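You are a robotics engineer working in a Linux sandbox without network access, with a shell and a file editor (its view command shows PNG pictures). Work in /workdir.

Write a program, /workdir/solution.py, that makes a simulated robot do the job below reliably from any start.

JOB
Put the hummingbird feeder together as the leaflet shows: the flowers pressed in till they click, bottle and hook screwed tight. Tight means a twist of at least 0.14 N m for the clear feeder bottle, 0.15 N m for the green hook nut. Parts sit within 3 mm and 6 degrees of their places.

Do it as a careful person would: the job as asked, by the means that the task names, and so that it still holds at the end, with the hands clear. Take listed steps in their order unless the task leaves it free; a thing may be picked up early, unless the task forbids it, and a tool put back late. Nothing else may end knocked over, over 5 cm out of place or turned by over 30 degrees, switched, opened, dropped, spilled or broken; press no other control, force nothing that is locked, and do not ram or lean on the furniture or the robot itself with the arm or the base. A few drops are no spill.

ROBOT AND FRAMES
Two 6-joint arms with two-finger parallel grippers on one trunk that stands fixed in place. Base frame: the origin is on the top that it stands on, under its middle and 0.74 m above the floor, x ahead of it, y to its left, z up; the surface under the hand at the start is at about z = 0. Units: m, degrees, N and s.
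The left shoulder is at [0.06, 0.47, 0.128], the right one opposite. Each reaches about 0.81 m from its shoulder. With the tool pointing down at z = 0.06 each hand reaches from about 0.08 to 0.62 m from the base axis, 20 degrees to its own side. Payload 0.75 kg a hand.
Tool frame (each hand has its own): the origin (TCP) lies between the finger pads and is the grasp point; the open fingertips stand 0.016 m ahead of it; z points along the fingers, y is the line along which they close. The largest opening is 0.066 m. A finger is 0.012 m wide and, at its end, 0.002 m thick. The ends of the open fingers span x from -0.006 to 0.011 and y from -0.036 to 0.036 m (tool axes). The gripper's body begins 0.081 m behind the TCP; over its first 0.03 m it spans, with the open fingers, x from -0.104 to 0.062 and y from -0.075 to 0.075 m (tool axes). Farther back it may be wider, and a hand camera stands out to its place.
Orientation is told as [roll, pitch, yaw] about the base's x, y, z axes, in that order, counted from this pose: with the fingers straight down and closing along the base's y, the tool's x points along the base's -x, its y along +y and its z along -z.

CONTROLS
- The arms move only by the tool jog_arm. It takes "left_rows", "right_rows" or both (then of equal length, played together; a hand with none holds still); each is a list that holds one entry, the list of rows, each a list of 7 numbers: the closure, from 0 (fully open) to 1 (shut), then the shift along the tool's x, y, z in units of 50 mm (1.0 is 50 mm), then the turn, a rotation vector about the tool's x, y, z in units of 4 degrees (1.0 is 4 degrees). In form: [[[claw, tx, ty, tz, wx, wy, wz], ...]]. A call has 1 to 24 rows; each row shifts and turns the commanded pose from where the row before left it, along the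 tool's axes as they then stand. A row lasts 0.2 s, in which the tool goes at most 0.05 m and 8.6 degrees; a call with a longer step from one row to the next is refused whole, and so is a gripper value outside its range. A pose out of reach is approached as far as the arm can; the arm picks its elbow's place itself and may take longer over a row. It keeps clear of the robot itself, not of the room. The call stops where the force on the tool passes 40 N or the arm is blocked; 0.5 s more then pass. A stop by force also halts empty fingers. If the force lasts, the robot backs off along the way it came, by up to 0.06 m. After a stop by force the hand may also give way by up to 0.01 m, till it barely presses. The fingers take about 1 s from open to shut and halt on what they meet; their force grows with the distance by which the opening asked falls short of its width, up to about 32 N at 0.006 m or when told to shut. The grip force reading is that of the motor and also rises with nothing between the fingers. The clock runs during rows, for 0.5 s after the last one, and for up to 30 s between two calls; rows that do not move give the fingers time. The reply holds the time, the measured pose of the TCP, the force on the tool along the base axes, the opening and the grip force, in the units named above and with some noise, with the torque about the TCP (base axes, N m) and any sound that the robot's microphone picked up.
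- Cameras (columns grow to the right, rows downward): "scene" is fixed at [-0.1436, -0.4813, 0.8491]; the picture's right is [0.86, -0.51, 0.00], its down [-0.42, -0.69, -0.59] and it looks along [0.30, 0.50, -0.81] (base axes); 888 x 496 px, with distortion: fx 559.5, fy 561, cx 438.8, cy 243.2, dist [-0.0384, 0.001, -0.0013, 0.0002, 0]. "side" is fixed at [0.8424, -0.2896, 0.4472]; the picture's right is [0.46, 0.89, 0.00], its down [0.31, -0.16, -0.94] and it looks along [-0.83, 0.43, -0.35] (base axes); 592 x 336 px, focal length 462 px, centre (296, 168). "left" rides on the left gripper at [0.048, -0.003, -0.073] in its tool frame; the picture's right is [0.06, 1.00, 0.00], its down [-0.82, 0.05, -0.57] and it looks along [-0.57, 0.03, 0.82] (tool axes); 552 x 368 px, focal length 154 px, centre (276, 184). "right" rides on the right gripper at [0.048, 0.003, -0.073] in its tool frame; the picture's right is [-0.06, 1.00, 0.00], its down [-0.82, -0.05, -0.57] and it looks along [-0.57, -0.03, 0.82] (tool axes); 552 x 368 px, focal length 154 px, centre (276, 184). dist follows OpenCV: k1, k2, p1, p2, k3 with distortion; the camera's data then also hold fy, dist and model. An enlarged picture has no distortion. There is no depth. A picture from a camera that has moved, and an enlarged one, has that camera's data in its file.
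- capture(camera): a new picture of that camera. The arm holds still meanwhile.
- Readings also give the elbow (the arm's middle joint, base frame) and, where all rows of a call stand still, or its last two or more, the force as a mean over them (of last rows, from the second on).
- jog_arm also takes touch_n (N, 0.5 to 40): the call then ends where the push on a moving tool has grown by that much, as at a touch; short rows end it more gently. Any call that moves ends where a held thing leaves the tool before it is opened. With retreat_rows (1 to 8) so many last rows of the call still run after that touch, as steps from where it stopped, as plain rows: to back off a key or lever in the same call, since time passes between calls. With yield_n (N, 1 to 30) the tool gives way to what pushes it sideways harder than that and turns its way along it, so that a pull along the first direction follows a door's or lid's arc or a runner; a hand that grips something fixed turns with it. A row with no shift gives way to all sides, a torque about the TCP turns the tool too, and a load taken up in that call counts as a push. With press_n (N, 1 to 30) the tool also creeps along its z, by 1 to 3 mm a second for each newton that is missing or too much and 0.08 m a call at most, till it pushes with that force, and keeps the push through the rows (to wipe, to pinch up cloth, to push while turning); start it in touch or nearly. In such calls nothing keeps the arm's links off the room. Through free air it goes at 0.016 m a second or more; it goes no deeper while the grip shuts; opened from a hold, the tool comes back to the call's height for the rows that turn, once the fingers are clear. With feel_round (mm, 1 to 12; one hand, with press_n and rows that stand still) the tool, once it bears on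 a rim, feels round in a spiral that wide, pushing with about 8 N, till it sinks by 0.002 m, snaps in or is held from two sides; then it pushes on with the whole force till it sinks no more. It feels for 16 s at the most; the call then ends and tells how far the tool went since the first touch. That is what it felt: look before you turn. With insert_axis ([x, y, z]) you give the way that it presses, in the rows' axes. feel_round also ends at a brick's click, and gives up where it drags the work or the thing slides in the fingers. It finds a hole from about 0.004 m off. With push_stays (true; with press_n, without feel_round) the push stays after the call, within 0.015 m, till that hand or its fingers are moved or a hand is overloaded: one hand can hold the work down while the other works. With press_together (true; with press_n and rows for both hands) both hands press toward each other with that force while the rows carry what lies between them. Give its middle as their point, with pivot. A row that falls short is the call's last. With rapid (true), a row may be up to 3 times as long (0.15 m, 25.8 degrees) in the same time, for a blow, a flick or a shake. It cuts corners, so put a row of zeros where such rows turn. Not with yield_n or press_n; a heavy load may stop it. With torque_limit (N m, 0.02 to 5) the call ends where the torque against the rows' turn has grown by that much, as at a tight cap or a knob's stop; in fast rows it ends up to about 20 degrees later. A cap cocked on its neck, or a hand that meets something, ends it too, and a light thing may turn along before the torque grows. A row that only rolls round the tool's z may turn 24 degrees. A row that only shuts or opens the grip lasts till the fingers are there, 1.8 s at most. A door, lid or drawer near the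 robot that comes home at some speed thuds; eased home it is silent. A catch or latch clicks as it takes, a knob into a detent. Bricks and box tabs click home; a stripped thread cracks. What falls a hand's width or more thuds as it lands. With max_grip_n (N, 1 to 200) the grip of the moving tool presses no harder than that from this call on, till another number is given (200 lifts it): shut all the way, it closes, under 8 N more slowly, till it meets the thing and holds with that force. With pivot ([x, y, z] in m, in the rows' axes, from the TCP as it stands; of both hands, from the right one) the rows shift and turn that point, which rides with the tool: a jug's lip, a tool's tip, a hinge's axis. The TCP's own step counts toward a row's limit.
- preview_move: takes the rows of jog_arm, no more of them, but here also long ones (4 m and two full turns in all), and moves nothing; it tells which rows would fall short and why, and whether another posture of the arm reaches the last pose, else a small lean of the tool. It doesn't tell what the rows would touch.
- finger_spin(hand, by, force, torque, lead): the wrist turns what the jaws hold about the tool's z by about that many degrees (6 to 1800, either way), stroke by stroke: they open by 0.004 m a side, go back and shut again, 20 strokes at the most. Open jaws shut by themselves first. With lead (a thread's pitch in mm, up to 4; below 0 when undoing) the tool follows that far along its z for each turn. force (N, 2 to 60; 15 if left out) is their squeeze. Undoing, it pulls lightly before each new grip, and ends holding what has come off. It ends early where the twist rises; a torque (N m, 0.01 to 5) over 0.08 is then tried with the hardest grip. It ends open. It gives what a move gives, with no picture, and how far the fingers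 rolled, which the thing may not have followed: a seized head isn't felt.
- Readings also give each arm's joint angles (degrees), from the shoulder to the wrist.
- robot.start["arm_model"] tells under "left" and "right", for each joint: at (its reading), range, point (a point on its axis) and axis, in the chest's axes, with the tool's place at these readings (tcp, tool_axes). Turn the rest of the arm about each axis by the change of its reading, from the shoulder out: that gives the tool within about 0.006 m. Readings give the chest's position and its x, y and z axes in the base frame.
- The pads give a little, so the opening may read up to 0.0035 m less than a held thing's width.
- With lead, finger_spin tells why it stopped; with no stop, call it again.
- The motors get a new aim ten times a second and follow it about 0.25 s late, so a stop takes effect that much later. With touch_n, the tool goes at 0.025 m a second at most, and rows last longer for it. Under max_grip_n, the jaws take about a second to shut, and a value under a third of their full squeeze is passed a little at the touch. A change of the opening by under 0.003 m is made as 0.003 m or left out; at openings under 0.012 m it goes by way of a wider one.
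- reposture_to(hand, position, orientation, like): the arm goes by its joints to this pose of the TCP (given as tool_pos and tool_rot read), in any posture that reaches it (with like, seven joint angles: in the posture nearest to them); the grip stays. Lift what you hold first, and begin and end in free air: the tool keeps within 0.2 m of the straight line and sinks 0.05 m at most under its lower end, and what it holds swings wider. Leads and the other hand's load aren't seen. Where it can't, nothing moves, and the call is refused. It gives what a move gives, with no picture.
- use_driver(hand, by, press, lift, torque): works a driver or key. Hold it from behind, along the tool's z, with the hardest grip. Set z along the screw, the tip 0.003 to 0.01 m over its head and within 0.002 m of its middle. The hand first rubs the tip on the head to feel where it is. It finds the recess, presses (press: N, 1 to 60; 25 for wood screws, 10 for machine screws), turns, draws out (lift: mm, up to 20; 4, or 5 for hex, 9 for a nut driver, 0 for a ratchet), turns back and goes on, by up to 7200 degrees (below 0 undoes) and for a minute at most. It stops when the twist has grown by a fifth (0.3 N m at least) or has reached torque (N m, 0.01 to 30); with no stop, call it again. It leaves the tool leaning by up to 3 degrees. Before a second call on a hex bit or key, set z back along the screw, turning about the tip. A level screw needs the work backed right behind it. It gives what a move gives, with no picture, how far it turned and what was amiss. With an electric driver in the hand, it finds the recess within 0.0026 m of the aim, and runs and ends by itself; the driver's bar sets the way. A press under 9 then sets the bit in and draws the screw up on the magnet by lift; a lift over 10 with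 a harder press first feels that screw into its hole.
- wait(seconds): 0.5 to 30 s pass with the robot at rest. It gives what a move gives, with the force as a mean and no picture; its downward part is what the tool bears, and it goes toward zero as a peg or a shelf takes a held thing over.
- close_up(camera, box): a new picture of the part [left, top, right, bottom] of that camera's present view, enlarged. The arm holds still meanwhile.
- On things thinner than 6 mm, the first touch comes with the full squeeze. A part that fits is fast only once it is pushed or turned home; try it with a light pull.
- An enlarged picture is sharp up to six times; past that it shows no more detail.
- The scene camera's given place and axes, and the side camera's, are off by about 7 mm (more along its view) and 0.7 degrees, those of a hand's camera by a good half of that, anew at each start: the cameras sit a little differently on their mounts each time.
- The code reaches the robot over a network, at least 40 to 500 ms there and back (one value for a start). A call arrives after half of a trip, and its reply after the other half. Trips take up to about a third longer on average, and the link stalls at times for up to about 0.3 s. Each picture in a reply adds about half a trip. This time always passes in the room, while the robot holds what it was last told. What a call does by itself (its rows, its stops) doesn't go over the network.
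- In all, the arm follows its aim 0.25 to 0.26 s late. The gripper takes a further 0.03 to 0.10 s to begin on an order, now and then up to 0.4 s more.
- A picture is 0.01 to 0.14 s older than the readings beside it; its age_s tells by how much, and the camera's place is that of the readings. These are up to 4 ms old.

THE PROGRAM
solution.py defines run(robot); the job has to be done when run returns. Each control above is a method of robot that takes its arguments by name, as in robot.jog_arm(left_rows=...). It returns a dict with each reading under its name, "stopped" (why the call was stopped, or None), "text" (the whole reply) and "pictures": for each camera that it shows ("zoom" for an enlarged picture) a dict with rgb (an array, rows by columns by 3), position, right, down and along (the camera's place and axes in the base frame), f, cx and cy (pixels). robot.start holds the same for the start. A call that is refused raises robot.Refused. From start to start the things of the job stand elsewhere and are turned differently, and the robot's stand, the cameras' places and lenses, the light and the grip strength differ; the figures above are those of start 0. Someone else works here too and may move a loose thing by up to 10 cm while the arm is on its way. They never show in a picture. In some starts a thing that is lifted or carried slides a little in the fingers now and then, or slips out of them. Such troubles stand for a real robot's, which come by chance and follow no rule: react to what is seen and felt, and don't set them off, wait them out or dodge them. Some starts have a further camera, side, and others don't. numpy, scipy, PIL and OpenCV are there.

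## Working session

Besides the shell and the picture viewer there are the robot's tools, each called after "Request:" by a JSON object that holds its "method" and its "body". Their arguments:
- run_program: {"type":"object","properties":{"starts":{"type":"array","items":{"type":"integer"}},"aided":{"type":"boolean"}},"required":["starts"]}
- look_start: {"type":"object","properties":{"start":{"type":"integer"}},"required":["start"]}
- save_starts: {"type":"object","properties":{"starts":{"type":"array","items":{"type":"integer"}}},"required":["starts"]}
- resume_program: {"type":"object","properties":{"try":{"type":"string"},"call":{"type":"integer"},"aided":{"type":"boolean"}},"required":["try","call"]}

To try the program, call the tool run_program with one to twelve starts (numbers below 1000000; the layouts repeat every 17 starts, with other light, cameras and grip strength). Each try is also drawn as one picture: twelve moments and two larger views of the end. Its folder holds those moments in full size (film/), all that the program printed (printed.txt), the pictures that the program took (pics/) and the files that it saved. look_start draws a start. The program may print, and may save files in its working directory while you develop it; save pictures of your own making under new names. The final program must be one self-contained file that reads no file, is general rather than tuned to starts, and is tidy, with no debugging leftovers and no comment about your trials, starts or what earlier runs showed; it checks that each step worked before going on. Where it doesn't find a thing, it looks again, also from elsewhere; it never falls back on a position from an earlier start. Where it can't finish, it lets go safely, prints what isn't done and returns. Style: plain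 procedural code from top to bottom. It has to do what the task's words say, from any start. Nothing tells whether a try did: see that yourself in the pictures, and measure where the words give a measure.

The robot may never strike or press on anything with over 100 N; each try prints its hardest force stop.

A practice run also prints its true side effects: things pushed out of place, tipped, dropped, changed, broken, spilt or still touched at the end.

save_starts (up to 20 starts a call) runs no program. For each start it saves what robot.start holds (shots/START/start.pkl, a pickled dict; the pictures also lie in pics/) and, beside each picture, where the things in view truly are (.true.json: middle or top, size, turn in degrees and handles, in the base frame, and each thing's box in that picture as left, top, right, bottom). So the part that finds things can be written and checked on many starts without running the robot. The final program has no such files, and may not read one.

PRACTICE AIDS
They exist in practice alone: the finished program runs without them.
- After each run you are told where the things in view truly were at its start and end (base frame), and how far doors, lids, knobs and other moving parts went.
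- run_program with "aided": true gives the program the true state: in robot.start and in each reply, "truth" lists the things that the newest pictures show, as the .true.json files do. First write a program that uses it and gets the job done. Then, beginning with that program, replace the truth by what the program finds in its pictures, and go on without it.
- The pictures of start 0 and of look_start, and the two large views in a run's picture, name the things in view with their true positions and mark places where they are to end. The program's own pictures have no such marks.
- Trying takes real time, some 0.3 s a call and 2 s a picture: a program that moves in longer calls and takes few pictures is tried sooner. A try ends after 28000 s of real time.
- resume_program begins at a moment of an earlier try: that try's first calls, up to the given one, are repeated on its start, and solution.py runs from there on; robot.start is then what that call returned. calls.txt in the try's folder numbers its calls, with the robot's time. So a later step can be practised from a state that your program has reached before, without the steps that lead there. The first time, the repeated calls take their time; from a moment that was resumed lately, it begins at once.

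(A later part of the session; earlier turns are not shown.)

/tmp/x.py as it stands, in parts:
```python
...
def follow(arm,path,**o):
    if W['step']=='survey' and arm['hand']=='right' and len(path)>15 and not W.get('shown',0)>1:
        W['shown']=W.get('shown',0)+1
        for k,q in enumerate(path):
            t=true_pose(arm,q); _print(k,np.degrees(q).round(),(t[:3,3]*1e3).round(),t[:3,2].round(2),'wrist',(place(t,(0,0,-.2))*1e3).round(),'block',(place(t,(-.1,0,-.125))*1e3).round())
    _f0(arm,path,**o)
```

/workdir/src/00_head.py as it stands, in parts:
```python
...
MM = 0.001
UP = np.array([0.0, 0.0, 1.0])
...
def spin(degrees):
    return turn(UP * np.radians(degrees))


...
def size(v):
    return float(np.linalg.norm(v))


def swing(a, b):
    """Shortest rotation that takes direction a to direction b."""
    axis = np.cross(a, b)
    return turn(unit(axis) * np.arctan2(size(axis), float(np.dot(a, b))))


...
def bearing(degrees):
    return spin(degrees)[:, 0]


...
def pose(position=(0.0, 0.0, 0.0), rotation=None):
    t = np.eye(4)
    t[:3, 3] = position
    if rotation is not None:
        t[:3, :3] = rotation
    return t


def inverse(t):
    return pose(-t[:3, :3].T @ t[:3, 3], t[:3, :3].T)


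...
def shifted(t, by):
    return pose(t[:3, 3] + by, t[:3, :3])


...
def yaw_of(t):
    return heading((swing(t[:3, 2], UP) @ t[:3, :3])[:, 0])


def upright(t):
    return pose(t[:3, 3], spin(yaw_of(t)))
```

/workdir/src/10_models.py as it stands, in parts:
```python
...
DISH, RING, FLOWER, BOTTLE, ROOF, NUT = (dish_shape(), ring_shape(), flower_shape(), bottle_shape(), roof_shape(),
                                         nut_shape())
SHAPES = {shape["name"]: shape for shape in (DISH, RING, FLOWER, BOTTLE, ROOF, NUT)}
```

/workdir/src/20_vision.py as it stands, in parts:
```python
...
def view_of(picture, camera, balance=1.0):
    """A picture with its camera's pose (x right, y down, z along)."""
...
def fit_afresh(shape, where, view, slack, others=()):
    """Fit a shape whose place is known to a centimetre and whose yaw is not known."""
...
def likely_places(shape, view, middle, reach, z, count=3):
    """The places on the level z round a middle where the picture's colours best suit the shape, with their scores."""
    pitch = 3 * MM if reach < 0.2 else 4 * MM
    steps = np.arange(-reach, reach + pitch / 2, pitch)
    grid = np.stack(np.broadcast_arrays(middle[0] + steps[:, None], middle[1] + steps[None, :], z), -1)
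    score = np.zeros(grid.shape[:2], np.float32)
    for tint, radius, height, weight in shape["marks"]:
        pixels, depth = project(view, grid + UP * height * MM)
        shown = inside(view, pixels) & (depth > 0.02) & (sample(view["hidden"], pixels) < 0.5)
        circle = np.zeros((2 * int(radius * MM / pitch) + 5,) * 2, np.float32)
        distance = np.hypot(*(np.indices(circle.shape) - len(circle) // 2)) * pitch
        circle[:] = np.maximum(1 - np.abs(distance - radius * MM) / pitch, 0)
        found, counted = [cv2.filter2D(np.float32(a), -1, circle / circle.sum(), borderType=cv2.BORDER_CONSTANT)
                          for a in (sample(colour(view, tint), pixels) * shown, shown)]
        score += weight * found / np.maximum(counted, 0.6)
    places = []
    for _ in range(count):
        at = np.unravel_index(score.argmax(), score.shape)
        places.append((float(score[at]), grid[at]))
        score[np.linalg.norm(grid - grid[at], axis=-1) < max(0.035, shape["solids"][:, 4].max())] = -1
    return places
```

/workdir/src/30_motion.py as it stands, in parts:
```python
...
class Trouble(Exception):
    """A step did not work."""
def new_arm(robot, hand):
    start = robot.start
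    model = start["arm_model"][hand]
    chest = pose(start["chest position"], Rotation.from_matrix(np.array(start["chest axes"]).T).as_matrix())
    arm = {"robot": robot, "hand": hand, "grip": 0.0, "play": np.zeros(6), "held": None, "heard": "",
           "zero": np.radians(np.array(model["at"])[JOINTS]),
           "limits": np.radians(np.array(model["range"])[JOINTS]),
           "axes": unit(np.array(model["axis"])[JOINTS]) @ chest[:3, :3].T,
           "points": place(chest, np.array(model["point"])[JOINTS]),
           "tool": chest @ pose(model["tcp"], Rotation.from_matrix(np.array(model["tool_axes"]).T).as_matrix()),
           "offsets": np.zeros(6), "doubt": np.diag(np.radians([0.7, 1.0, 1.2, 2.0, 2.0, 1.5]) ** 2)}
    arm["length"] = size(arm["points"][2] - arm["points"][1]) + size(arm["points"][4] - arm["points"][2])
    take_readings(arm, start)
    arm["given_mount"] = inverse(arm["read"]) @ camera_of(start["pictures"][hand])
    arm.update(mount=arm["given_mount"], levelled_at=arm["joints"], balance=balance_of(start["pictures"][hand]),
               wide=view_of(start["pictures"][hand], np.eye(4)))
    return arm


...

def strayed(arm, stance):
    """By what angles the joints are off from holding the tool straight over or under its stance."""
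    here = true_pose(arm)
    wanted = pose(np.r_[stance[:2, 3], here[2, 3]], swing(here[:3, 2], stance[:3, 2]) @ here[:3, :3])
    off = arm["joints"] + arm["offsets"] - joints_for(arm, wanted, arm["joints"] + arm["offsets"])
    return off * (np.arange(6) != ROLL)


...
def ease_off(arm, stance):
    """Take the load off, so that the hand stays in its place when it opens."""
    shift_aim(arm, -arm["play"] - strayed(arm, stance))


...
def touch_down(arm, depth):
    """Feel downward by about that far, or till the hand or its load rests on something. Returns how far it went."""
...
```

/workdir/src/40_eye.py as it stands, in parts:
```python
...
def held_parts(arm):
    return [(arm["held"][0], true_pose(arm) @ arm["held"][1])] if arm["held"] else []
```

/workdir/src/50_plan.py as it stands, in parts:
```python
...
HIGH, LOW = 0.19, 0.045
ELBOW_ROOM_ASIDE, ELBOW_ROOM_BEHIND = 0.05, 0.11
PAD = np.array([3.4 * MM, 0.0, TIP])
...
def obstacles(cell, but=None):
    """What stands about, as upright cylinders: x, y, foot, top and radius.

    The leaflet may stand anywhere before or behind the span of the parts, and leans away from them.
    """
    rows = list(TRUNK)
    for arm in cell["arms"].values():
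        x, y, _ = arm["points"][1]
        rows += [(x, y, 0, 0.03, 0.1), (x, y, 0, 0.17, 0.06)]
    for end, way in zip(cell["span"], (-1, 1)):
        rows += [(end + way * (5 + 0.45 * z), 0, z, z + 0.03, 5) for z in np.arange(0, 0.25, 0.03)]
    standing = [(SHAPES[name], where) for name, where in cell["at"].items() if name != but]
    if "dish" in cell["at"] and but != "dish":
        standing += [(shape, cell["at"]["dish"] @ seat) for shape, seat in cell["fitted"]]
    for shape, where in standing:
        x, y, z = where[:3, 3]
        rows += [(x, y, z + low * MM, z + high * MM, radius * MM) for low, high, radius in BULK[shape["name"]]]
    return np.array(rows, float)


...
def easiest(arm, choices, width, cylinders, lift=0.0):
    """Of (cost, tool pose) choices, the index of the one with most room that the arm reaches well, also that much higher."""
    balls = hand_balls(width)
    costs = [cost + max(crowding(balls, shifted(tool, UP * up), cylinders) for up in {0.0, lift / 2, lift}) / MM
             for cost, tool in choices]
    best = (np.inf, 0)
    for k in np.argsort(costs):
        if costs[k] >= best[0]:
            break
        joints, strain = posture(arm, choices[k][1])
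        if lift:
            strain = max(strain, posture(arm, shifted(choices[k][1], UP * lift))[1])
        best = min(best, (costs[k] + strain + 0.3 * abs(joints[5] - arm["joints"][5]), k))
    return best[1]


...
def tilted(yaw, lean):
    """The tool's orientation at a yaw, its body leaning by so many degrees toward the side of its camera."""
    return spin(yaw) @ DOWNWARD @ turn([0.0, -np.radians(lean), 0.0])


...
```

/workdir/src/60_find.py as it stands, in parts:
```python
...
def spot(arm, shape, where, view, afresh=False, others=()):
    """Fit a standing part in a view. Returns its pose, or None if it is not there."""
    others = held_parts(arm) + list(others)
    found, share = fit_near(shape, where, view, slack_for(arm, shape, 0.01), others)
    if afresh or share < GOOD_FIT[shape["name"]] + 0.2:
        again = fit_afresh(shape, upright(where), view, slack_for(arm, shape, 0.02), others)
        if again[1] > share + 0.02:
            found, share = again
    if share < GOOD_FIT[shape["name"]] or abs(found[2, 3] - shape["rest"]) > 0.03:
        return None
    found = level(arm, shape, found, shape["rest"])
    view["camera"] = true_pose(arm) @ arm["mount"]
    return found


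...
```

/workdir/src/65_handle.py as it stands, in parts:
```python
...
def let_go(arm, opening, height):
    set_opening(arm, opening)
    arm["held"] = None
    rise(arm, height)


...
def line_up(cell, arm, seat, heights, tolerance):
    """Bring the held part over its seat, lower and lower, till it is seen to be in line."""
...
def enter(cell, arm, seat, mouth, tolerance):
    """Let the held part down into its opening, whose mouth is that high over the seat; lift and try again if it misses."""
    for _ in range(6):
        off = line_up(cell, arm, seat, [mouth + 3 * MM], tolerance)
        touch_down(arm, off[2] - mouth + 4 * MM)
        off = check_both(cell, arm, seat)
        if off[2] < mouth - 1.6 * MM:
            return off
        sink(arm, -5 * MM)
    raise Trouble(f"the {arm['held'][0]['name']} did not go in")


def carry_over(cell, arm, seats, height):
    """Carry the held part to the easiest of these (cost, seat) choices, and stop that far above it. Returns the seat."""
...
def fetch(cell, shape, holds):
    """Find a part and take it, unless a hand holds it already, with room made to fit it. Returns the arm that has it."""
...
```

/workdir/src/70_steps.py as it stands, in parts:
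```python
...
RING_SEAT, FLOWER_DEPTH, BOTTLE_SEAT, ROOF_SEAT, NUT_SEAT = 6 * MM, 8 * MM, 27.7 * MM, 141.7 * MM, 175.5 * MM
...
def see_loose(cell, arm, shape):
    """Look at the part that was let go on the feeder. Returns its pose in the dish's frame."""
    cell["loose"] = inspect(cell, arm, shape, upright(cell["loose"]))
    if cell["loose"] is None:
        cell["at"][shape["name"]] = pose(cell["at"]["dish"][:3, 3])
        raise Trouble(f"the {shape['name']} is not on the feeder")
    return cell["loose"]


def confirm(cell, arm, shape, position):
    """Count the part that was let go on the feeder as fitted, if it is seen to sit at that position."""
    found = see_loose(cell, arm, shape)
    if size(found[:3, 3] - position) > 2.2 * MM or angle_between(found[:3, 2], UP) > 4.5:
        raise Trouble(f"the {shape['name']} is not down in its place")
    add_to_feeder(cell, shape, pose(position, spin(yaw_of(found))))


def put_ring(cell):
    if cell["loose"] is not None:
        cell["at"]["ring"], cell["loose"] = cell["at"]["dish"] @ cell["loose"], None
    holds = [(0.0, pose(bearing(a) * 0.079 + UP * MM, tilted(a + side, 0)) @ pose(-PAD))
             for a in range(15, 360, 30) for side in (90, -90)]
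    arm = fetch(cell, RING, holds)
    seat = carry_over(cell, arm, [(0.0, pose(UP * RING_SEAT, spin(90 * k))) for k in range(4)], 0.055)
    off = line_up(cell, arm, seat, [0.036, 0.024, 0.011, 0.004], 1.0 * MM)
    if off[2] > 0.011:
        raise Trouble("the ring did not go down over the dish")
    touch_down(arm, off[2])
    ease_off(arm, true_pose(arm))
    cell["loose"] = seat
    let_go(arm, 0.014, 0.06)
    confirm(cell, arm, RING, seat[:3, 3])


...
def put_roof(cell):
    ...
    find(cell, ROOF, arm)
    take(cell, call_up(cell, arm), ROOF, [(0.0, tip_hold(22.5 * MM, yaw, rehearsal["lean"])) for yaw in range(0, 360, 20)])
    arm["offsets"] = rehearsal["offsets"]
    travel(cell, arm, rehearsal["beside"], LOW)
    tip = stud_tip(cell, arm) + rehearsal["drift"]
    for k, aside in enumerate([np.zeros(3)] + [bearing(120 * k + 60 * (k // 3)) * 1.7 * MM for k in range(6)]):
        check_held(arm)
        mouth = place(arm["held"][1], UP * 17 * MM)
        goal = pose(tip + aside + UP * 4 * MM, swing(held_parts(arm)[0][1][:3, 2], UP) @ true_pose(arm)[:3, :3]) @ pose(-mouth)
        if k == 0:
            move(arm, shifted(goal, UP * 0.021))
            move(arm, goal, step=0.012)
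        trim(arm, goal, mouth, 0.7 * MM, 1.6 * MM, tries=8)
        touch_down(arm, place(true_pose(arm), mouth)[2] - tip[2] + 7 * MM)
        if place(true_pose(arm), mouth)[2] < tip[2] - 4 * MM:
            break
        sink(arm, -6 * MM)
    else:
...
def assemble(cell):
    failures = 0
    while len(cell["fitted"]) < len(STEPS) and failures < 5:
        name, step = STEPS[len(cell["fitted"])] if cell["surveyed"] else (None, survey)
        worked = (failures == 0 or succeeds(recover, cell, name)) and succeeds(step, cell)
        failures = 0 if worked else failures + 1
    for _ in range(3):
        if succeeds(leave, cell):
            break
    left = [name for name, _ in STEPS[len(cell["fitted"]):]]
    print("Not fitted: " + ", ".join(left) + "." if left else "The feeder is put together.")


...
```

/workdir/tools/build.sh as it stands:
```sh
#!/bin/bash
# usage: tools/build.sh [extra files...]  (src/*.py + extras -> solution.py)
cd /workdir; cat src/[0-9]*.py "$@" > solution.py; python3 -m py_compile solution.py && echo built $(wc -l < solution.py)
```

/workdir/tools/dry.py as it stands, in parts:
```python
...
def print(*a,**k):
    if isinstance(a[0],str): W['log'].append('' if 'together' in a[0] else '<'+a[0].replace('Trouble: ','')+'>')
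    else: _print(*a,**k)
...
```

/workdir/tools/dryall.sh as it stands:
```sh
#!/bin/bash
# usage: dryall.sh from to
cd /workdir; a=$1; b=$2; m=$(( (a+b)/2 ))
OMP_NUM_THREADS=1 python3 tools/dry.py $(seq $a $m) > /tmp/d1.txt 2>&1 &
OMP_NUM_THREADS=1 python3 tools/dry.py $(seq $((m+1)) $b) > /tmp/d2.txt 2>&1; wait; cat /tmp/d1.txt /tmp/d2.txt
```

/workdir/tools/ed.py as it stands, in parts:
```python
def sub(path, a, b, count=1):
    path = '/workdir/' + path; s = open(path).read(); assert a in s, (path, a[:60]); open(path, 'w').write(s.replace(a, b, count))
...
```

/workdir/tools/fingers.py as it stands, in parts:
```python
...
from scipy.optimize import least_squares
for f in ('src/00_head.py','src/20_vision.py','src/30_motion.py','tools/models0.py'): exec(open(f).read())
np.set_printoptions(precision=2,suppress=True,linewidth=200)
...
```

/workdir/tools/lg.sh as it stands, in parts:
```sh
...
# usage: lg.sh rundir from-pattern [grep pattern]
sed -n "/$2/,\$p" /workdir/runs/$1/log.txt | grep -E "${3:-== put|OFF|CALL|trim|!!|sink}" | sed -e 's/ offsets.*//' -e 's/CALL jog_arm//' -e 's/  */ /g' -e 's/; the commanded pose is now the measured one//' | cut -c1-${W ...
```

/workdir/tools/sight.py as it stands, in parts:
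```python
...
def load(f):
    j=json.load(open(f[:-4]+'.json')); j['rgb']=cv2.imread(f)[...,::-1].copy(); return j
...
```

```bash
cd /workdir && grep SLIDE runs/01[89]*/log.txt runs/020_*/log.txt | sed -e 's/runs.//' -e 's/.log.txt//' -e 's/  */ /g' | cut -c1-130; sed -n '/^\[234 305s\] == put_flower/,/^\[329 417s\] == put_fl/p' runs/020_start3/log.txt | grep -E 'fit flower|TRUTH|==|OFF' | sed -e 's/ offsets.*//' -e 's/  */ /g' | cut -c1-120 | head -60
```

```text
020_start14:[79 104s] SLIDE ring True [-0.1 -0.6 -3.2] [-1.2 -0.1 0.3] w 5.0 check_both
020_start14:[493 728s] SLIDE nut True [2.3 0.3 2.5] [-0.7 -0.8 -4.5] w 23.7 check_both
020_start3:[97 136s] SLIDE ring True [-0. 0.8 2.7] [-2.9 -0.1 -0.1] w 5.1 check_both
020_start3:[135 176s] SLIDE ring False [0. 0. 0.] [0. 0. 0.] w 5.3 check_held
020_start3:[136 176s] SLIDE ring False [0. 0. 0.] [0. 0. 0.] w 5.3 check_held
020_start3:[146 201s] SLIDE ring True [ 0.4 -1.6 16.4] [11.4 -0.5 4.8] w 5.1 check_both
020_start3:[155 209s] SLIDE ring True [ 0.3 -0.3 -3. ] [-1.2 -0.3 5.2] w 5.1 check_both
020_start3:[253 329s] SLIDE flower True [2.4 0. 2.5] [ 0.1 -1.1 0.1] w 25.2 check_both
020_start3:[296 379s] SLIDE flower True [ 4.1 -0.2 1.1] [ 0.5 -3. 1.5] w 25.0 check_both
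020_start8:[307 407s] SLIDE bottle True [2.7 1.7 1. ] [-0.3 1.7 -0.3] w 50.3 check_both
[234 305s] == put_flower 
[234 305s] == find_to_take flower
[234 305s] == find flower
[234 305s] == look_from_above right flower
[237 311s] v72 fit flower 0.95 moved [-0.8 -1.4 -1.1] [-0. -0. -0.3] at [ 6.6 -165.8 8.9] tilt 0.0
[237 311s] v72 fit flower 0.94 moved [-0.8 -1.4 -1.1] [-0. -0. -0.] at [ 6.6 -165.8 8.9] tilt 0.0
[237 311s] == take right flower
[240 315s] v73 fit flower 0.97 moved [ 0.8 -2.7 0.5] [-0.1 0. -0.1] at [ 7.3 -167.5 10.3] tilt 0.0
[243 317s] v74 fit flower 0.97 moved [0. 0.1 0. ] [-0.1 0. -0.1] at [ 7.4 -167.5 10.2] tilt 0.1
[245 319s] v75 fit flower 0.97 moved [-0.1 -0.1 0. ] [-0. -0. 0.1] at [ 7.2 -167.7 10.1] tilt 0.2
[247 320s] v76 fit flower 0.97 moved [-0. 0. 0.2] [-0. -0. 0.] at [ 7.2 -167.7 10.3] tilt 0.2
[250 324s] TRUTH yellow feeder flower [ 8. -167. 42.] yaw -85.0 tilt 0
[251 324s] v77 fit flower 0.98 moved [-1.1 0. -0.3] [ 0.1 -0.1 -0.1] at [ 6.9 -167. 33.8] tilt 0.3
[251 324s] == carry_over right
[252 329s] TRUTH yellow feeder flower [109. 36. 57.] yaw -132.0 tilt 0
[253 329s] v78 fit flower 0.95 moved [-2.1 -1.1 -2.5] [ 0.5 -1. -0.1] at [105.8 37.3 48.8] tilt 0.6
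[253 329s] OFF [-2.4 1.1 21.3] rel tilt 0.6
[254 331s] TRUTH yellow feeder flower [111. 34. 46.] yaw -132.0 tilt 1
[257 333s] v79 fit flower 0.95 moved [ 0.1 -0.1 -0.2] [-0.3 0.1 0.1] at [107.9 37.3 36.6] tilt 0.5
[257 333s] OFF [ 0.4 -0.3 9.6] rel tilt 0.4
[258 336s] TRUTH yellow feeder flower [111. 34. 39.] yaw -132.0 tilt 1
[259 336s] v80 fit flower 0.94 moved [-0.1 -0. 0.1] [0.1 0. 0.1] at [107. 36.5 30.1] tilt 1.0
[259 336s] OFF [-0.2 -0.6 3.1] rel tilt 1.0
[265 346s] == let_go right
[268 348s] v81 fit flower 0.96 moved [-0. -0.2 -0.1] [-0.4 0.4 0.1] at [106.9 36.5 26.9] tilt 0.5
[269 348s] v82 fit flower 0.95 moved [-0.1 0.1 0. ] [-0.2 0.6 0.2] at [106.7 36.6 26.9] tilt 0.6
[269 348s] == put_flower 
[269 348s] == find_to_take flower
[269 348s] == find flower
[269 348s] == look_from_above right flower
[272 352s] v84 fit flower 0.96 moved [-0.2 1.1 -0.7] [ 0. 0. -0.3] at [ 10. -226.7 9.3] tilt 0.0
[272 352s] v84 fit flower 0.96 moved [-0.2 1.1 -0.7] [ 0. 0. -0.1] at [ 10. -226.7 9.3] tilt 0.0
[272 352s] == take right flower
[275 356s] v85 fit flower 0.97 moved [2.3 0.8 0.8] [-0. 0. 0.] at [ 12.2 -225.3 10.6] tilt 0.1
[277 358s] v86 fit flower 1.00 moved [-0.2 0.3 -0.2] [ 0. -0.1 -0.1] at [ 12.1 -225.3 10.1] tilt 0.0
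[279 360s] v87 fit flower 1.00 moved [-0. -0.1 -0.2] [ 0. -0. -0.1] at [ 12.1 -225.4 9.9] tilt 0.1
[285 366s] v88 fit flower 0.99 moved [-0.1 -0.3 0.1] [ 0. -0. 0.] at [ 12.1 -225.7 10. ] tilt 0.1
[293 376s] TRUTH yellow feeder flower [ 14. -228. 42.] yaw -85.0 tilt 0
[294 376s] v89 fit flower 0.97 moved [-0.7 0.3 -0.4] [ 0. -0.2 -0.5] at [ 12.1 -225.7 33.1] tilt 0.4
[294 376s] == carry_over right
[295 379s] TRUTH yellow feeder flower [135. -20. 59.] yaw -103.0 tilt 2
[296 379s] v90 fit flower 0.28 moved [0.3 0.3 0.7] [0.5 0.5 0. ] at [133.2 -12.1 51.1] tilt 1.1
[296 379s] v90 fit flower 0.95 moved [-0.1 -0.5 1.6] [-0.9 -0.3 -0.2] at [130.8 -16.1 50.1] tilt 2.1
[296 379s] OFF [-3.9 -6. 23.3] rel tilt 1.8
[297 381s] TRUTH yellow feeder flower [138. -13. 47.] yaw -103.0 tilt 0
[299 382s] v91 fit flower 0.97 moved [-0.2 0. 0.2] [0.2 0.5 0.1] at [134.3 -11. 38.4] tilt 0.1
[299 382s] OFF [ 0.3 0.1 11.5] rel tilt 0.2
[304 388s] v92 fit flower 0.97 moved [-0. -0. 0.] [-0.2 -0. -0.3] at [135.4 -11.1 34.4] tilt 0.6
[304 388s] OFF [ 1.2 -0.1 7. ] rel tilt 0.7
[311 397s] v93 fit flower 0.94 moved [0. 0. 0.1] [ 0.3 -0.3 0. ] at [134.8 -10.1 38.3] tilt 0.2
[311 397s] OFF [ 0.9 0.8 11.4] rel tilt 0.1
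[316 402s] v94 fit flower 0.95 moved [-0. -0. -0.1] [-0.2 0.1 0. ] at [133.9 -10.7 38.6] tilt 0.4
[316 402s] OFF [-0. 0.3 11.6] rel tilt 0.4
[321 408s] v95 fit flower 0.95 moved [-0.1 0. -0. ] [0.1 0.5 0.3] at [133.1 -12.2 33.2] tilt 1.4
[321 408s] OFF [-0.5 -0.4 6.3] rel tilt 1.5
[322 409s] TRUTH yellow feeder flower [139. -15. 37.] yaw -103.0 tilt 1
[325 414s] == let_go right
[328 417s] v96 fit flower 0.96 moved [ 0.1 -0.1 0.4] [-0.4 0.2 0.1] at [133. -13.4 27.4] tilt 0.4
[329 417s] v97 fit flower 0.97 moved [-0. 0. 0.1] [-0.3 0.3 -0.1] at [132.9 -13.5 27.5] tilt 0.3
[329 417s] == put_flower 
```

```bash
cd /workdir && for s in 3 14 7 8; do echo "-- $s"; sed -n '/== put_nut/,$p' runs/020_start$s/log.txt | grep -E 'OFF|== regrip|tighten|ROLL.*STOP' | sed -e 's/ offsets.*//' -e 's/  */ /g' -e 's/ went.*Mz/ Mz/' -e 's/| play.*//' -e 's/ [0-9]*s\]/]/' -e 's/rel tilt/t/' -e 's/OFF //' -e 's/sink://'| tr '\n' ' '; echo; done
```

```text
-- 3
[540] [ 3.9 -1.3 20.3] t 0.6 [545] [ 0.6 -0. 16.2] t 0.4 [550] [-0.1 1.9 11.9] t 0.6 [558] [ 0.5 0. 15. ] t 0.5 [561] [ 1. 2.8 12. ] t 0.4 [570] [ 1.1 -1. 11.5] t 0.9 [576] [ 0.8 0.8 16.2] t 0.7 [580] [ 0.9 0.6 15.9] t 0.6 [588] [ 0.3 1.1 17. ] t 0.5 [592] [ 0.2 2.4 11.9] t 0.3 [596] [ 0.3 0.4 15. ] t 0.5 [599] [ 1.5 1.8 11.9] t 0.6 [606] [ 0.7 0.2 15.4] t 0.3 [610] [-0.3 -0.2 6.2] t 1.0 [619] [-0.6 -0.5 3.9] t 0.4 [619] == regrip right [629] [-0.5 -0.5 2.1] t 0.1 [629] == regrip right [642] [-0.2 -0.4 0.2] t 0.1 [642] == regrip right [648] ROLL 130/88 STOP Mz -0.08  [650] [-0.6 -0.6 -0. ] t 0.2 [650] == regrip right [657] == tighten right 
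-- 14
[425] [-13.7 -4.2 20.8] t 1.1 [427] [ 0.2 1.1 14.3] t 0.2 [433] [ 0.3 0.5 14.6] t 0.6 [438] [ 0.5 1.7 10.6] t 0.5 [448] [ 0.8 0.1 15.2] t 0.3 [453] [-0.1 1.3 10.2] t 0.7 [462] [ 0.1 -0.6 3.1] t 0.4 [462] == regrip right [472] [ 0.3 -0.4 1.5] t 0.5 [472] == regrip right [484] [ 0.1 -0.5 -0.1] t 0.2 [484] == regrip right [491] ROLL 130/89 STOP Mz 0.01  [493] [-0.2 0.1 -0.2] t 0.1 [493] == regrip right [499] == tighten right 
-- 7
[429] [ 5.5 -1.4 21.9] t 0.3 [432] [-0.8 0.1 15.4] t 0.3 [434] [-0.9 0. 14.6] t 0.5 [442] [ 1. -1. 15.1] t 0.6 [446] [-0.1 0.1 15.8] t 0.8 [449] [-0.5 1.2 10.5] t 0.3 [457] [-0.4 0.5 3.3] t 0.1 [457] == regrip right [470] [-0.4 0.4 1.4] t 0.1 [470] == regrip right [479] [-0.5 0.3 -0.3] t 0.2 [479] == regrip right [487] ROLL 130/83 STOP Mz -0.07  [489] [-0.5 0.5 -0.2] t 0.2 [489] == regrip right [495] == tighten right 
-- 8
[443] [ 3.8 -2. 22.6] t 0.3 [447] [-0.1 1.7 14.2] t 0.3 [455] [-0.2 -0.3 15.9] t 0.5 [459] [-0.1 1.3 10.2] t 0.8 [466] [-0.4 -0.6 3.7] t 0.4 [466] == regrip right [480] [-0.3 -0.5 2. ] t 0.2 [480] == regrip right [491] [-0.4 -0.5 0.2] t 0.2 [491] == regrip right [497] ROLL 130/80 STOP Mz -0.13  [499] [-0.4 -0.5 -0.2] t 0.0 [499] == regrip right [504] == tighten right 
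```

```bash
cd /workdir && sed -n '/^\[540 /,/^\[611 /p' runs/020_start3/log.txt | grep -E 'OFF|trim|sink' | sed -e 's/ offsets.*//' -e 's/  */ /g' -e 's/| tau.*//' -e 's/ [0-9]*s\]/]/' | cut -c1-130; python3 - <<'E'
import pickle,numpy as np
np.set_printoptions(precision=2,suppress=True,linewidth=200)
for f in pickle.load(open('/workdir/runs/020_start3/follow.pkl','rb')):
    if 543<f['call']<546: print(np.degrees(f['q']),'\n',f['J'][:3]*np.radians(1)*1e3)
E
```

```text
[540] OFF [ 3.9 -1.3 20.3] rel tilt 0.6
[544] trim True 3 [ 0.6 0.4 -0.2] -> [ 0.1 0.4 -1.1]
[545] OFF [ 0.6 -0. 16.2] rel tilt 0.4
[546] sink:sink went -1.0 1.6 -4.7 tilt 0.3 F 0 -1 2 Mz -0.01 | play 0.08 1.21 -0.42 -0.15 0.75 -0.07 
[547] sink:sink went -0.1 -0.0 -0.0 tilt 0.0 F -0 -2 4 Mz 0.01 | play 0.07 1.20 -0.29 -0.14 0.16 -0.08 
[548] sink:sink went 0.0 0.1 0.0 tilt 0.0 F -0 -2 4 Mz 0.02 | play 0.07 1.17 -0.23 -0.14 0.14 -0.08 
[549] sink:sink went 0.0 0.0 0.0 tilt 0.0 F -0 -2 4 Mz 0.01 | play 0.07 1.20 -0.23 -0.14 0.14 -0.08 
[550] OFF [-0.1 1.9 11.9] rel tilt 0.6
[551] sink:sink went -1.9 -0.5 6.0 tilt 0.5 F 1 4 0 Mz -0.06 | play -0.11 -1.00 0.23 -0.00 -0.27 -0.32 
[557] trim True 6 [ 1.9 -1.5 -2.7] -> [0.3 0.1 0.2]
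[558] OFF [ 0.5 0. 15. ] rel tilt 0.5
[559] sink:sink went 0.1 2.7 -2.8 tilt 0.2 F 0 0 1 Mz -0.02 | play -0.08 0.94 -0.07 0.01 0.58 0.03 
[560] sink:sink went 0.1 0.1 -0.2 tilt 0.3 F -1 -4 5 Mz 0.01 | play 0.03 1.00 0.34 -0.23 -0.20 0.01 
[561] OFF [ 1. 2.8 12. ] rel tilt 0.4
[562] sink:sink went 0.2 -1.0 3.5 tilt 0.3 F 1 5 1 Mz 0.00 | play 0.04 -1.01 0.21 -0.02 -0.13 0.05 
[569] trim False 7 [-1.2 -1.9 -0.3] -> [-0.9 1.4 3.7]
[570] OFF [ 1.1 -1. 11.5] rel tilt 0.9
[575] trim True 5 [-1.1 1. 3.7] -> [-0.3 -0.5 -0.8]
[576] OFF [ 0.8 0.8 16.2] rel tilt 0.7
[579] trim True 3 [-0.8 -0.8 -1. ] -> [-0.5 -0.4 -0.6]
[580] OFF [ 0.9 0.6 15.9] rel tilt 0.6
[587] trim False 7 [-0.9 -0.6 -0.7] -> [ 0.1 -0.9 -2. ]
[588] OFF [ 0.3 1.1 17. ] rel tilt 0.5
[589] sink:sink went -0.8 0.9 -4.1 tilt 0.3 F 0 -1 0 Mz 0.02 | play -0.05 1.25 -0.34 -0.11 0.61 0.01 
[590] sink:sink went 0.2 0.2 -1.3 tilt 0.3 F -1 -5 0 Mz 0.02 | play -0.06 1.07 -0.04 -0.04 -0.06 0.03 
[591] sink:sink went 0.0 0.2 -0.1 tilt 0.0 F 0 2 7 Mz -0.01 | play -0.06 1.15 0.04 -0.04 -0.08 0.02 
[592] OFF [ 0.2 2.4 11.9] rel tilt 0.3
[593] sink:sink went -0.6 -1.9 6.7 tilt 0.3 F 1 3 0 Mz 0.04 | play -0.03 -0.87 0.16 -0.08 -0.50 0.07 
[595] trim True 2 [ 0.5 -0.6 -3.4] -> [ 0.1 -0.3 0.4]
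[596] OFF [ 0.3 0.4 15. ] rel tilt 0.5
[597] sink:sink went 0.6 1.4 -3.1 tilt 0.2 F -0 -1 1 Mz 0.01 | play -0.04 0.95 -0.14 0.08 0.22 0.08 
[598] sink:sink went -0.1 -0.2 -0.0 tilt 0.1 F -0 -0 6 Mz -0.04 | play -0.02 1.21 -0.10 0.03 0.05 0.09 
[599] OFF [ 1.5 1.8 11.9] rel tilt 0.6
[600] sink:sink went -0.2 -0.1 3.5 tilt 0.2 F 0 1 -2 Mz 0.02 | play -0.03 -1.38 0.52 0.07 -0.35 0.02 
[605] trim True 5 [-1.3 -1.8 -0.2] -> [-0.6 -0.2 -0.3]
[606] OFF [ 0.7 0.2 15.4] rel tilt 0.3
[607] sink:sink went -0.8 0.1 -3.7 tilt 0.7 F -0 -4 -1 Mz -0.01 | play -0.02 0.88 -0.12 -0.12 -0.18 -0.05 
[608] sink:sink went 0.1 0.6 -1.2 tilt 0.1 F -0 -1 4 Mz 0.00 | play -0.04 0.95 0.10 -0.08 -0.25 -0.06 
[609] sink:sink went -0.3 0.8 -4.3 tilt 0.6 F -0 -3 4 Mz 0.03 | play -0.03 0.51 0.37 -0.22 -0.40 -0.06 
[610] OFF [-0.3 -0.2 6.2] rel tilt 1.0
[611] sink:sink went 0.4 0.6 -0.3 tilt 0.1 F 0 -0 5 Mz 0.01 | play 0.03 1.13 0.11 -0.07 0.24 -0.11 
[  80.56   31.33   47.12   -2.92  101.98 -150.37] 
 [[-8.56  0.25 -0.4  -3.35 -0.61 -0.  ]
 [ 1.6   1.48 -2.4   0.59 -3.43 -0.  ]
 [ 0.   -8.71 -5.1  -0.17  0.03 -0.  ]]
```

```bash
cd /workdir && cat > tools/drift.py <<'E'
import re,glob,sys,numpy as np
np.set_printoptions(precision=1,suppress=True,linewidth=200)
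R={}
for f in sorted(sum([glob.glob(f'/workdir/runs/{p}*/log.txt') for p in sys.argv[1:]],[])):
    L=[l for l in open(f) if re.search(r'OFF|sink:|== put_|trim|== take',l)]; step=hand=None
    for i,l in enumerate(L):
        m=re.search(r'== put_(flower|nut|bottle|ring|roof)',l)
        if m: step=m.group(1)
        m=re.search(r'== take +(\w+)',l)
        if m: hand=m.group(1)
        if 'OFF' in l and i+1<len(L) and 'sink:sink' in L[i+1] and 'trim' in L[i-1] and step in('flower','nut','bottle'):
            a=np.array(re.search(r'OFF \[(.*?)\]',l).group(1).split(),float); j=i+1
            while 'OFF' not in L[j]: j+=1
            b=np.array(re.search(r'OFF \[(.*?)\]',L[j]).group(1).split(),float)
            w=np.array(re.search(r'went (\S+ \S+ \S+)',L[i+1]).group(1).split(),float); sg=np.array([1,1 if hand=='right' else -1,1])
            R.setdefault(step,[]).append(np.r_[a*sg,w*sg,b*sg])
for k,v in R.items():
    v=np.array(v); mouth={'flower':8,'nut':12.2,'bottle':12.3}[k]; ok=v[:,8]<mouth-1.6
    print(k,len(v),'in',ok.sum(),'\n before',v[:,:3].mean(0),v[:,:3].std(0),'first',v[:,3:6].mean(0),v[:,3:6].std(0),'\n missed at',v[~ok,6:].mean(0) if (~ok).any() else '',v[~ok,6:].std(0) if (~ok).any() else '')
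E
python3 tools/drift.py 018 019 020
```

```text
flower 66 in 44 
 before [ 0.   0.1 11.1] [0.4 0.4 0.8] first [-0.3 -1.  -4.8] [0.7 0.9 1.6] 
 missed at [-0.4 -0.8  7.3] [0.7 1.3 0.7]
bottle 13 in 10 
 before [-0.3  0.2 15.2] [0.6 0.7 1. ] first [ 0.5 -0.  -4.7] [0.7 0.9 1.3] 
 missed at [-1.5 -1.5 11.5] [0.9 0.6 0. ]
nut 22 in 10 
 before [ 0.4 -0.1 15.2] [2.4 1.1 1.1] first [ 0.4  1.  -3.5] [0.9 0.8 1.8] 
 missed at [ 1.   1.  11.6] [3.3 2.1 0.8]
```

```bash
cd /workdir && cat tools/ed.py && cat > /tmp/e.py <<'E'
exec(open('/workdir/tools/ed.py').read())
sub('src/30_motion.py','''def strayed(arm, stance):''','''def arc_drift(arm, point):
    """How far sideways a point goes while the shoulder sinks it by the last few millimetres."""
    out = point - arm["points"][1]
    return out * [1, 1, 0] * 4.5 * MM * out[2] / size(out[:2]) ** 2


def strayed(arm, stance):''')
sub('src/65_handle.py','''    for _ in range(6):
        off = line_up(cell, arm, seat, [mouth + 3 * MM], tolerance)
''','''    where = cell["at"]["dish"] @ seat
    allowing = inverse(cell["at"]["dish"]) @ shifted(where, -arc_drift(arm, where[:3, 3]))
    for _ in range(8):
        off = line_up(cell, arm, allowing, [mouth + 3 * MM], tolerance)
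''')
sub('src/70_steps.py','''        goal = pose(tip + aside + UP * 4 * MM, swing(held_parts(arm)[0][1][:3, 2], UP) @ true_pose(arm)[:3, :3]) @ pose(-mouth)
''','''        straightened = swing(held_parts(arm)[0][1][:3, 2], UP) @ true_pose(arm)[:3, :3]
        goal = pose(tip + aside - arc_drift(arm, tip) + UP * 4 * MM, straightened) @ pose(-mouth)
''')
sub('src/50_plan.py','''(x, y, 0, 0.17, 0.06)]''','''(x, y, 0, 0.17, 0.06), (x, y + np.sign(y) * (5 + WALL_DISTANCE), 0, 1, 5)]''')
sub('src/50_plan.py','''ELBOW_ROOM_ASIDE, ELBOW_ROOM_BEHIND = 0.05, 0.11''','''ELBOW_ROOM_ASIDE, ELBOW_ROOM_BEHIND, WALL_DISTANCE = 0.05, 0.11, 0.09''')
sub('src/50_plan.py','''    The leaflet may stand anywhere before or behind the span of the parts, and leans away from them.
''','''    The leaflet may stand anywhere before or behind the span of the parts, and leans away from them.
    There may be a wall outside each shoulder.
''')
sub('src/50_plan.py','''             for cost, tool in choices]
    best =''','''             + arm["leeway"] * np.random.random() for cost, tool in choices]
    best =''')
sub('src/30_motion.py','''"held": None, "heard": "",''','''"held": None, "heard": "", "leeway": 0.0,''')
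sub('src/70_steps.py','''        failures = 0 if worked else failures + 1
''','''        failures = 0 if worked else failures + 1
        for arm in cell["arms"].values():
            arm["leeway"] = 2.0 * failures
''')
sub('src/20_vision.py','''    steps = np.arange(-reach, reach + pitch / 2, pitch)
''','''    border = max(mark[1] for mark in shape["marks"]) * MM
    steps = np.arange(-reach - border, reach + border + pitch / 2, pitch)
''')
sub('src/20_vision.py','''    places = []
    for _ in range(count):''','''    score[np.abs(grid - grid.mean((0, 1))).max(-1) > reach] = -1
    places = []
    for _ in range(count):''')
sub('src/60_find.py','''        again = fit_afresh(shape, upright(where), view, slack_for(arm, shape, 0.02), others)
        if again[1] > share + 0.02:
            found, share = again
''','''        likeliest = likely_places(shape, view, where[:3, 3], 0.03, shape["rest"], 1)[0][1]
        for point in [where[:3, 3]] + [likeliest] * (size(likeliest - where[:3, 3]) > 5 * MM):
            again = fit_afresh(shape, pose(point, spin(yaw_of(where))), view, slack_for(arm, shape, 0.02), others)
            if again[1] > share + 0.02:
                found, share = again
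''')
sub('src/70_steps.py','''    if cell["loose"] is not None:
        cell["at"]["ring"], cell["loose"] = cell["at"]["dish"] @ cell["loose"], None
    holds = [(0.0, pose(bearing(a) * 0.079 + UP * MM, tilted(a + side, 0)) @ pose(-PAD))
             for a in range(15, 360, 30) for side in (90, -90)]
    arm = fetch(cell, RING, holds)
    seat = carry_over(cell, arm, [(0.0, pose(UP * RING_SEAT, spin(90 * k))) for k in range(4)], 0.055)
    off = line_up(cell, arm, seat, [0.036, 0.024, 0.011, 0.004], 1.0 * MM)
    if off[2] > 0.011:
        raise Trouble("the ring did not go down over the dish")
    touch_down(arm, off[2])
    ease_off(arm, true_pose(arm))
    cell["loose"] = seat
    let_go(arm, 0.014, 0.06)
    confirm(cell, arm, RING, seat[:3, 3])
''','''    if cell["loose"] is None:
        holds = [(0.0, pose(bearing(a) * 0.079 + UP * MM, tilted(a + side, 0)) @ pose(-PAD))
                 for a in range(15, 360, 30) for side in (90, -90)]
        arm = fetch(cell, RING, holds)
        seat = carry_over(cell, arm, [(0.0, pose(UP * RING_SEAT, spin(90 * k))) for k in range(4)], 0.055)
        line_up(cell, arm, seat, [0.036, 0.024], 1.0 * MM)
        cell["loose"] = seat
        touch_down(arm, line_up(cell, arm, seat, [0.011, 0.004], 1.0 * MM)[2])
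        ease_off(arm, true_pose(arm))
        let_go(arm, 0.014, 0.06)
    confirm(cell, cell["arms"][cell["working"]], RING, UP * RING_SEAT)
''')
E
python3 /tmp/e.py && cat > tools/respot.py <<'E'
"""usage: respot.py rundir views... : rerun spot() on logged views with the first logged start pose"""
exec(open('/workdir/tools/dev.py').read())
import time
V=pickle.load(open('/workdir/runs/'+sys.argv[1]+'/views.pkl','rb'))
def slack_for(arm,shape,s): return s,s,.005,1.3,1.3,20
def level(arm,shape,w,h): return w
def true_pose(arm): return np.eye(4)
for n in sys.argv[2:]:
    e=V[int(n)-1]; v=view_of(e['pic'],e['camera'],e['balance']); v['hidden']=np.unpackbits(e['hidden']).reshape(v['hidden'].shape).astype(np.float32)
    f=[f for f in e['fits'] if f[0]=='dish'][0]; sh={**f[6],'guide':(RING,pose(UP*.006))}; t=time.time()
    r=spot({'held':None,'mount':e['camera']},sh,f[1],v,others=[(SHAPES[a],b) for a,b in f[4]])
    print(n,f[1][:3,3]*1e3,None if r is None else r[:3,3]*1e3,round(time.time()-t,1))
E
python3 tools/respot.py 020_start16 37 38 41 42 45; grep -n 'fit dish 0.[0-4]' runs/020_start14/log.txt | cut -c1-60 | head -4
```

```text
def sub(path, a, b, count=1):
    path = '/workdir/' + path; s = open(path).read(); assert a in s, (path, a[:60]); open(path, 'w').write(s.replace(a, b, count))
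def between(path, a, b, new):
    path = '/workdir/' + path; s = open(path).read(); i = s.index(a); j = s.index(b, i + 1) if b else len(s); open(path, 'w').write(s[:i] + new + s[j:])
37 [177.79  16.44   6.23] [192.9   11.93  -0.22] 0.4
38 [177.75  17.02   6.58] [192.85  11.87  -0.29] 0.5
41 [177.78  18.09   1.16] [192.76  11.92  -0.39] 0.4
42 [177.79  17.74   1.18] [192.71  11.86  -0.48] 0.4
45 [178.65  18.62   1.39] [192.96  12.19  -0.32] 0.4
70:[72 97s] v24 fit dish 0.25 moved [-0.4 -0.2 -1.9] [-0.  -
120:[110 147s] v37 fit dish 0.21 moved [1.7 1.4 1.1] [-0.1 -
121:[110 147s] v37 fit dish 0.22 moved [-4.3 -3.4 -1.6] [0.1
122:[111 147s] v38 fit dish 0.18 moved [-0.4 -0.7 -0.9] [-0.
```

```bash
cd /workdir && tools/dryall.sh 0 16 2>&1 | grep -v '{}$' ; tools/build.sh tools/debug.py
```

```text
built 1922
```

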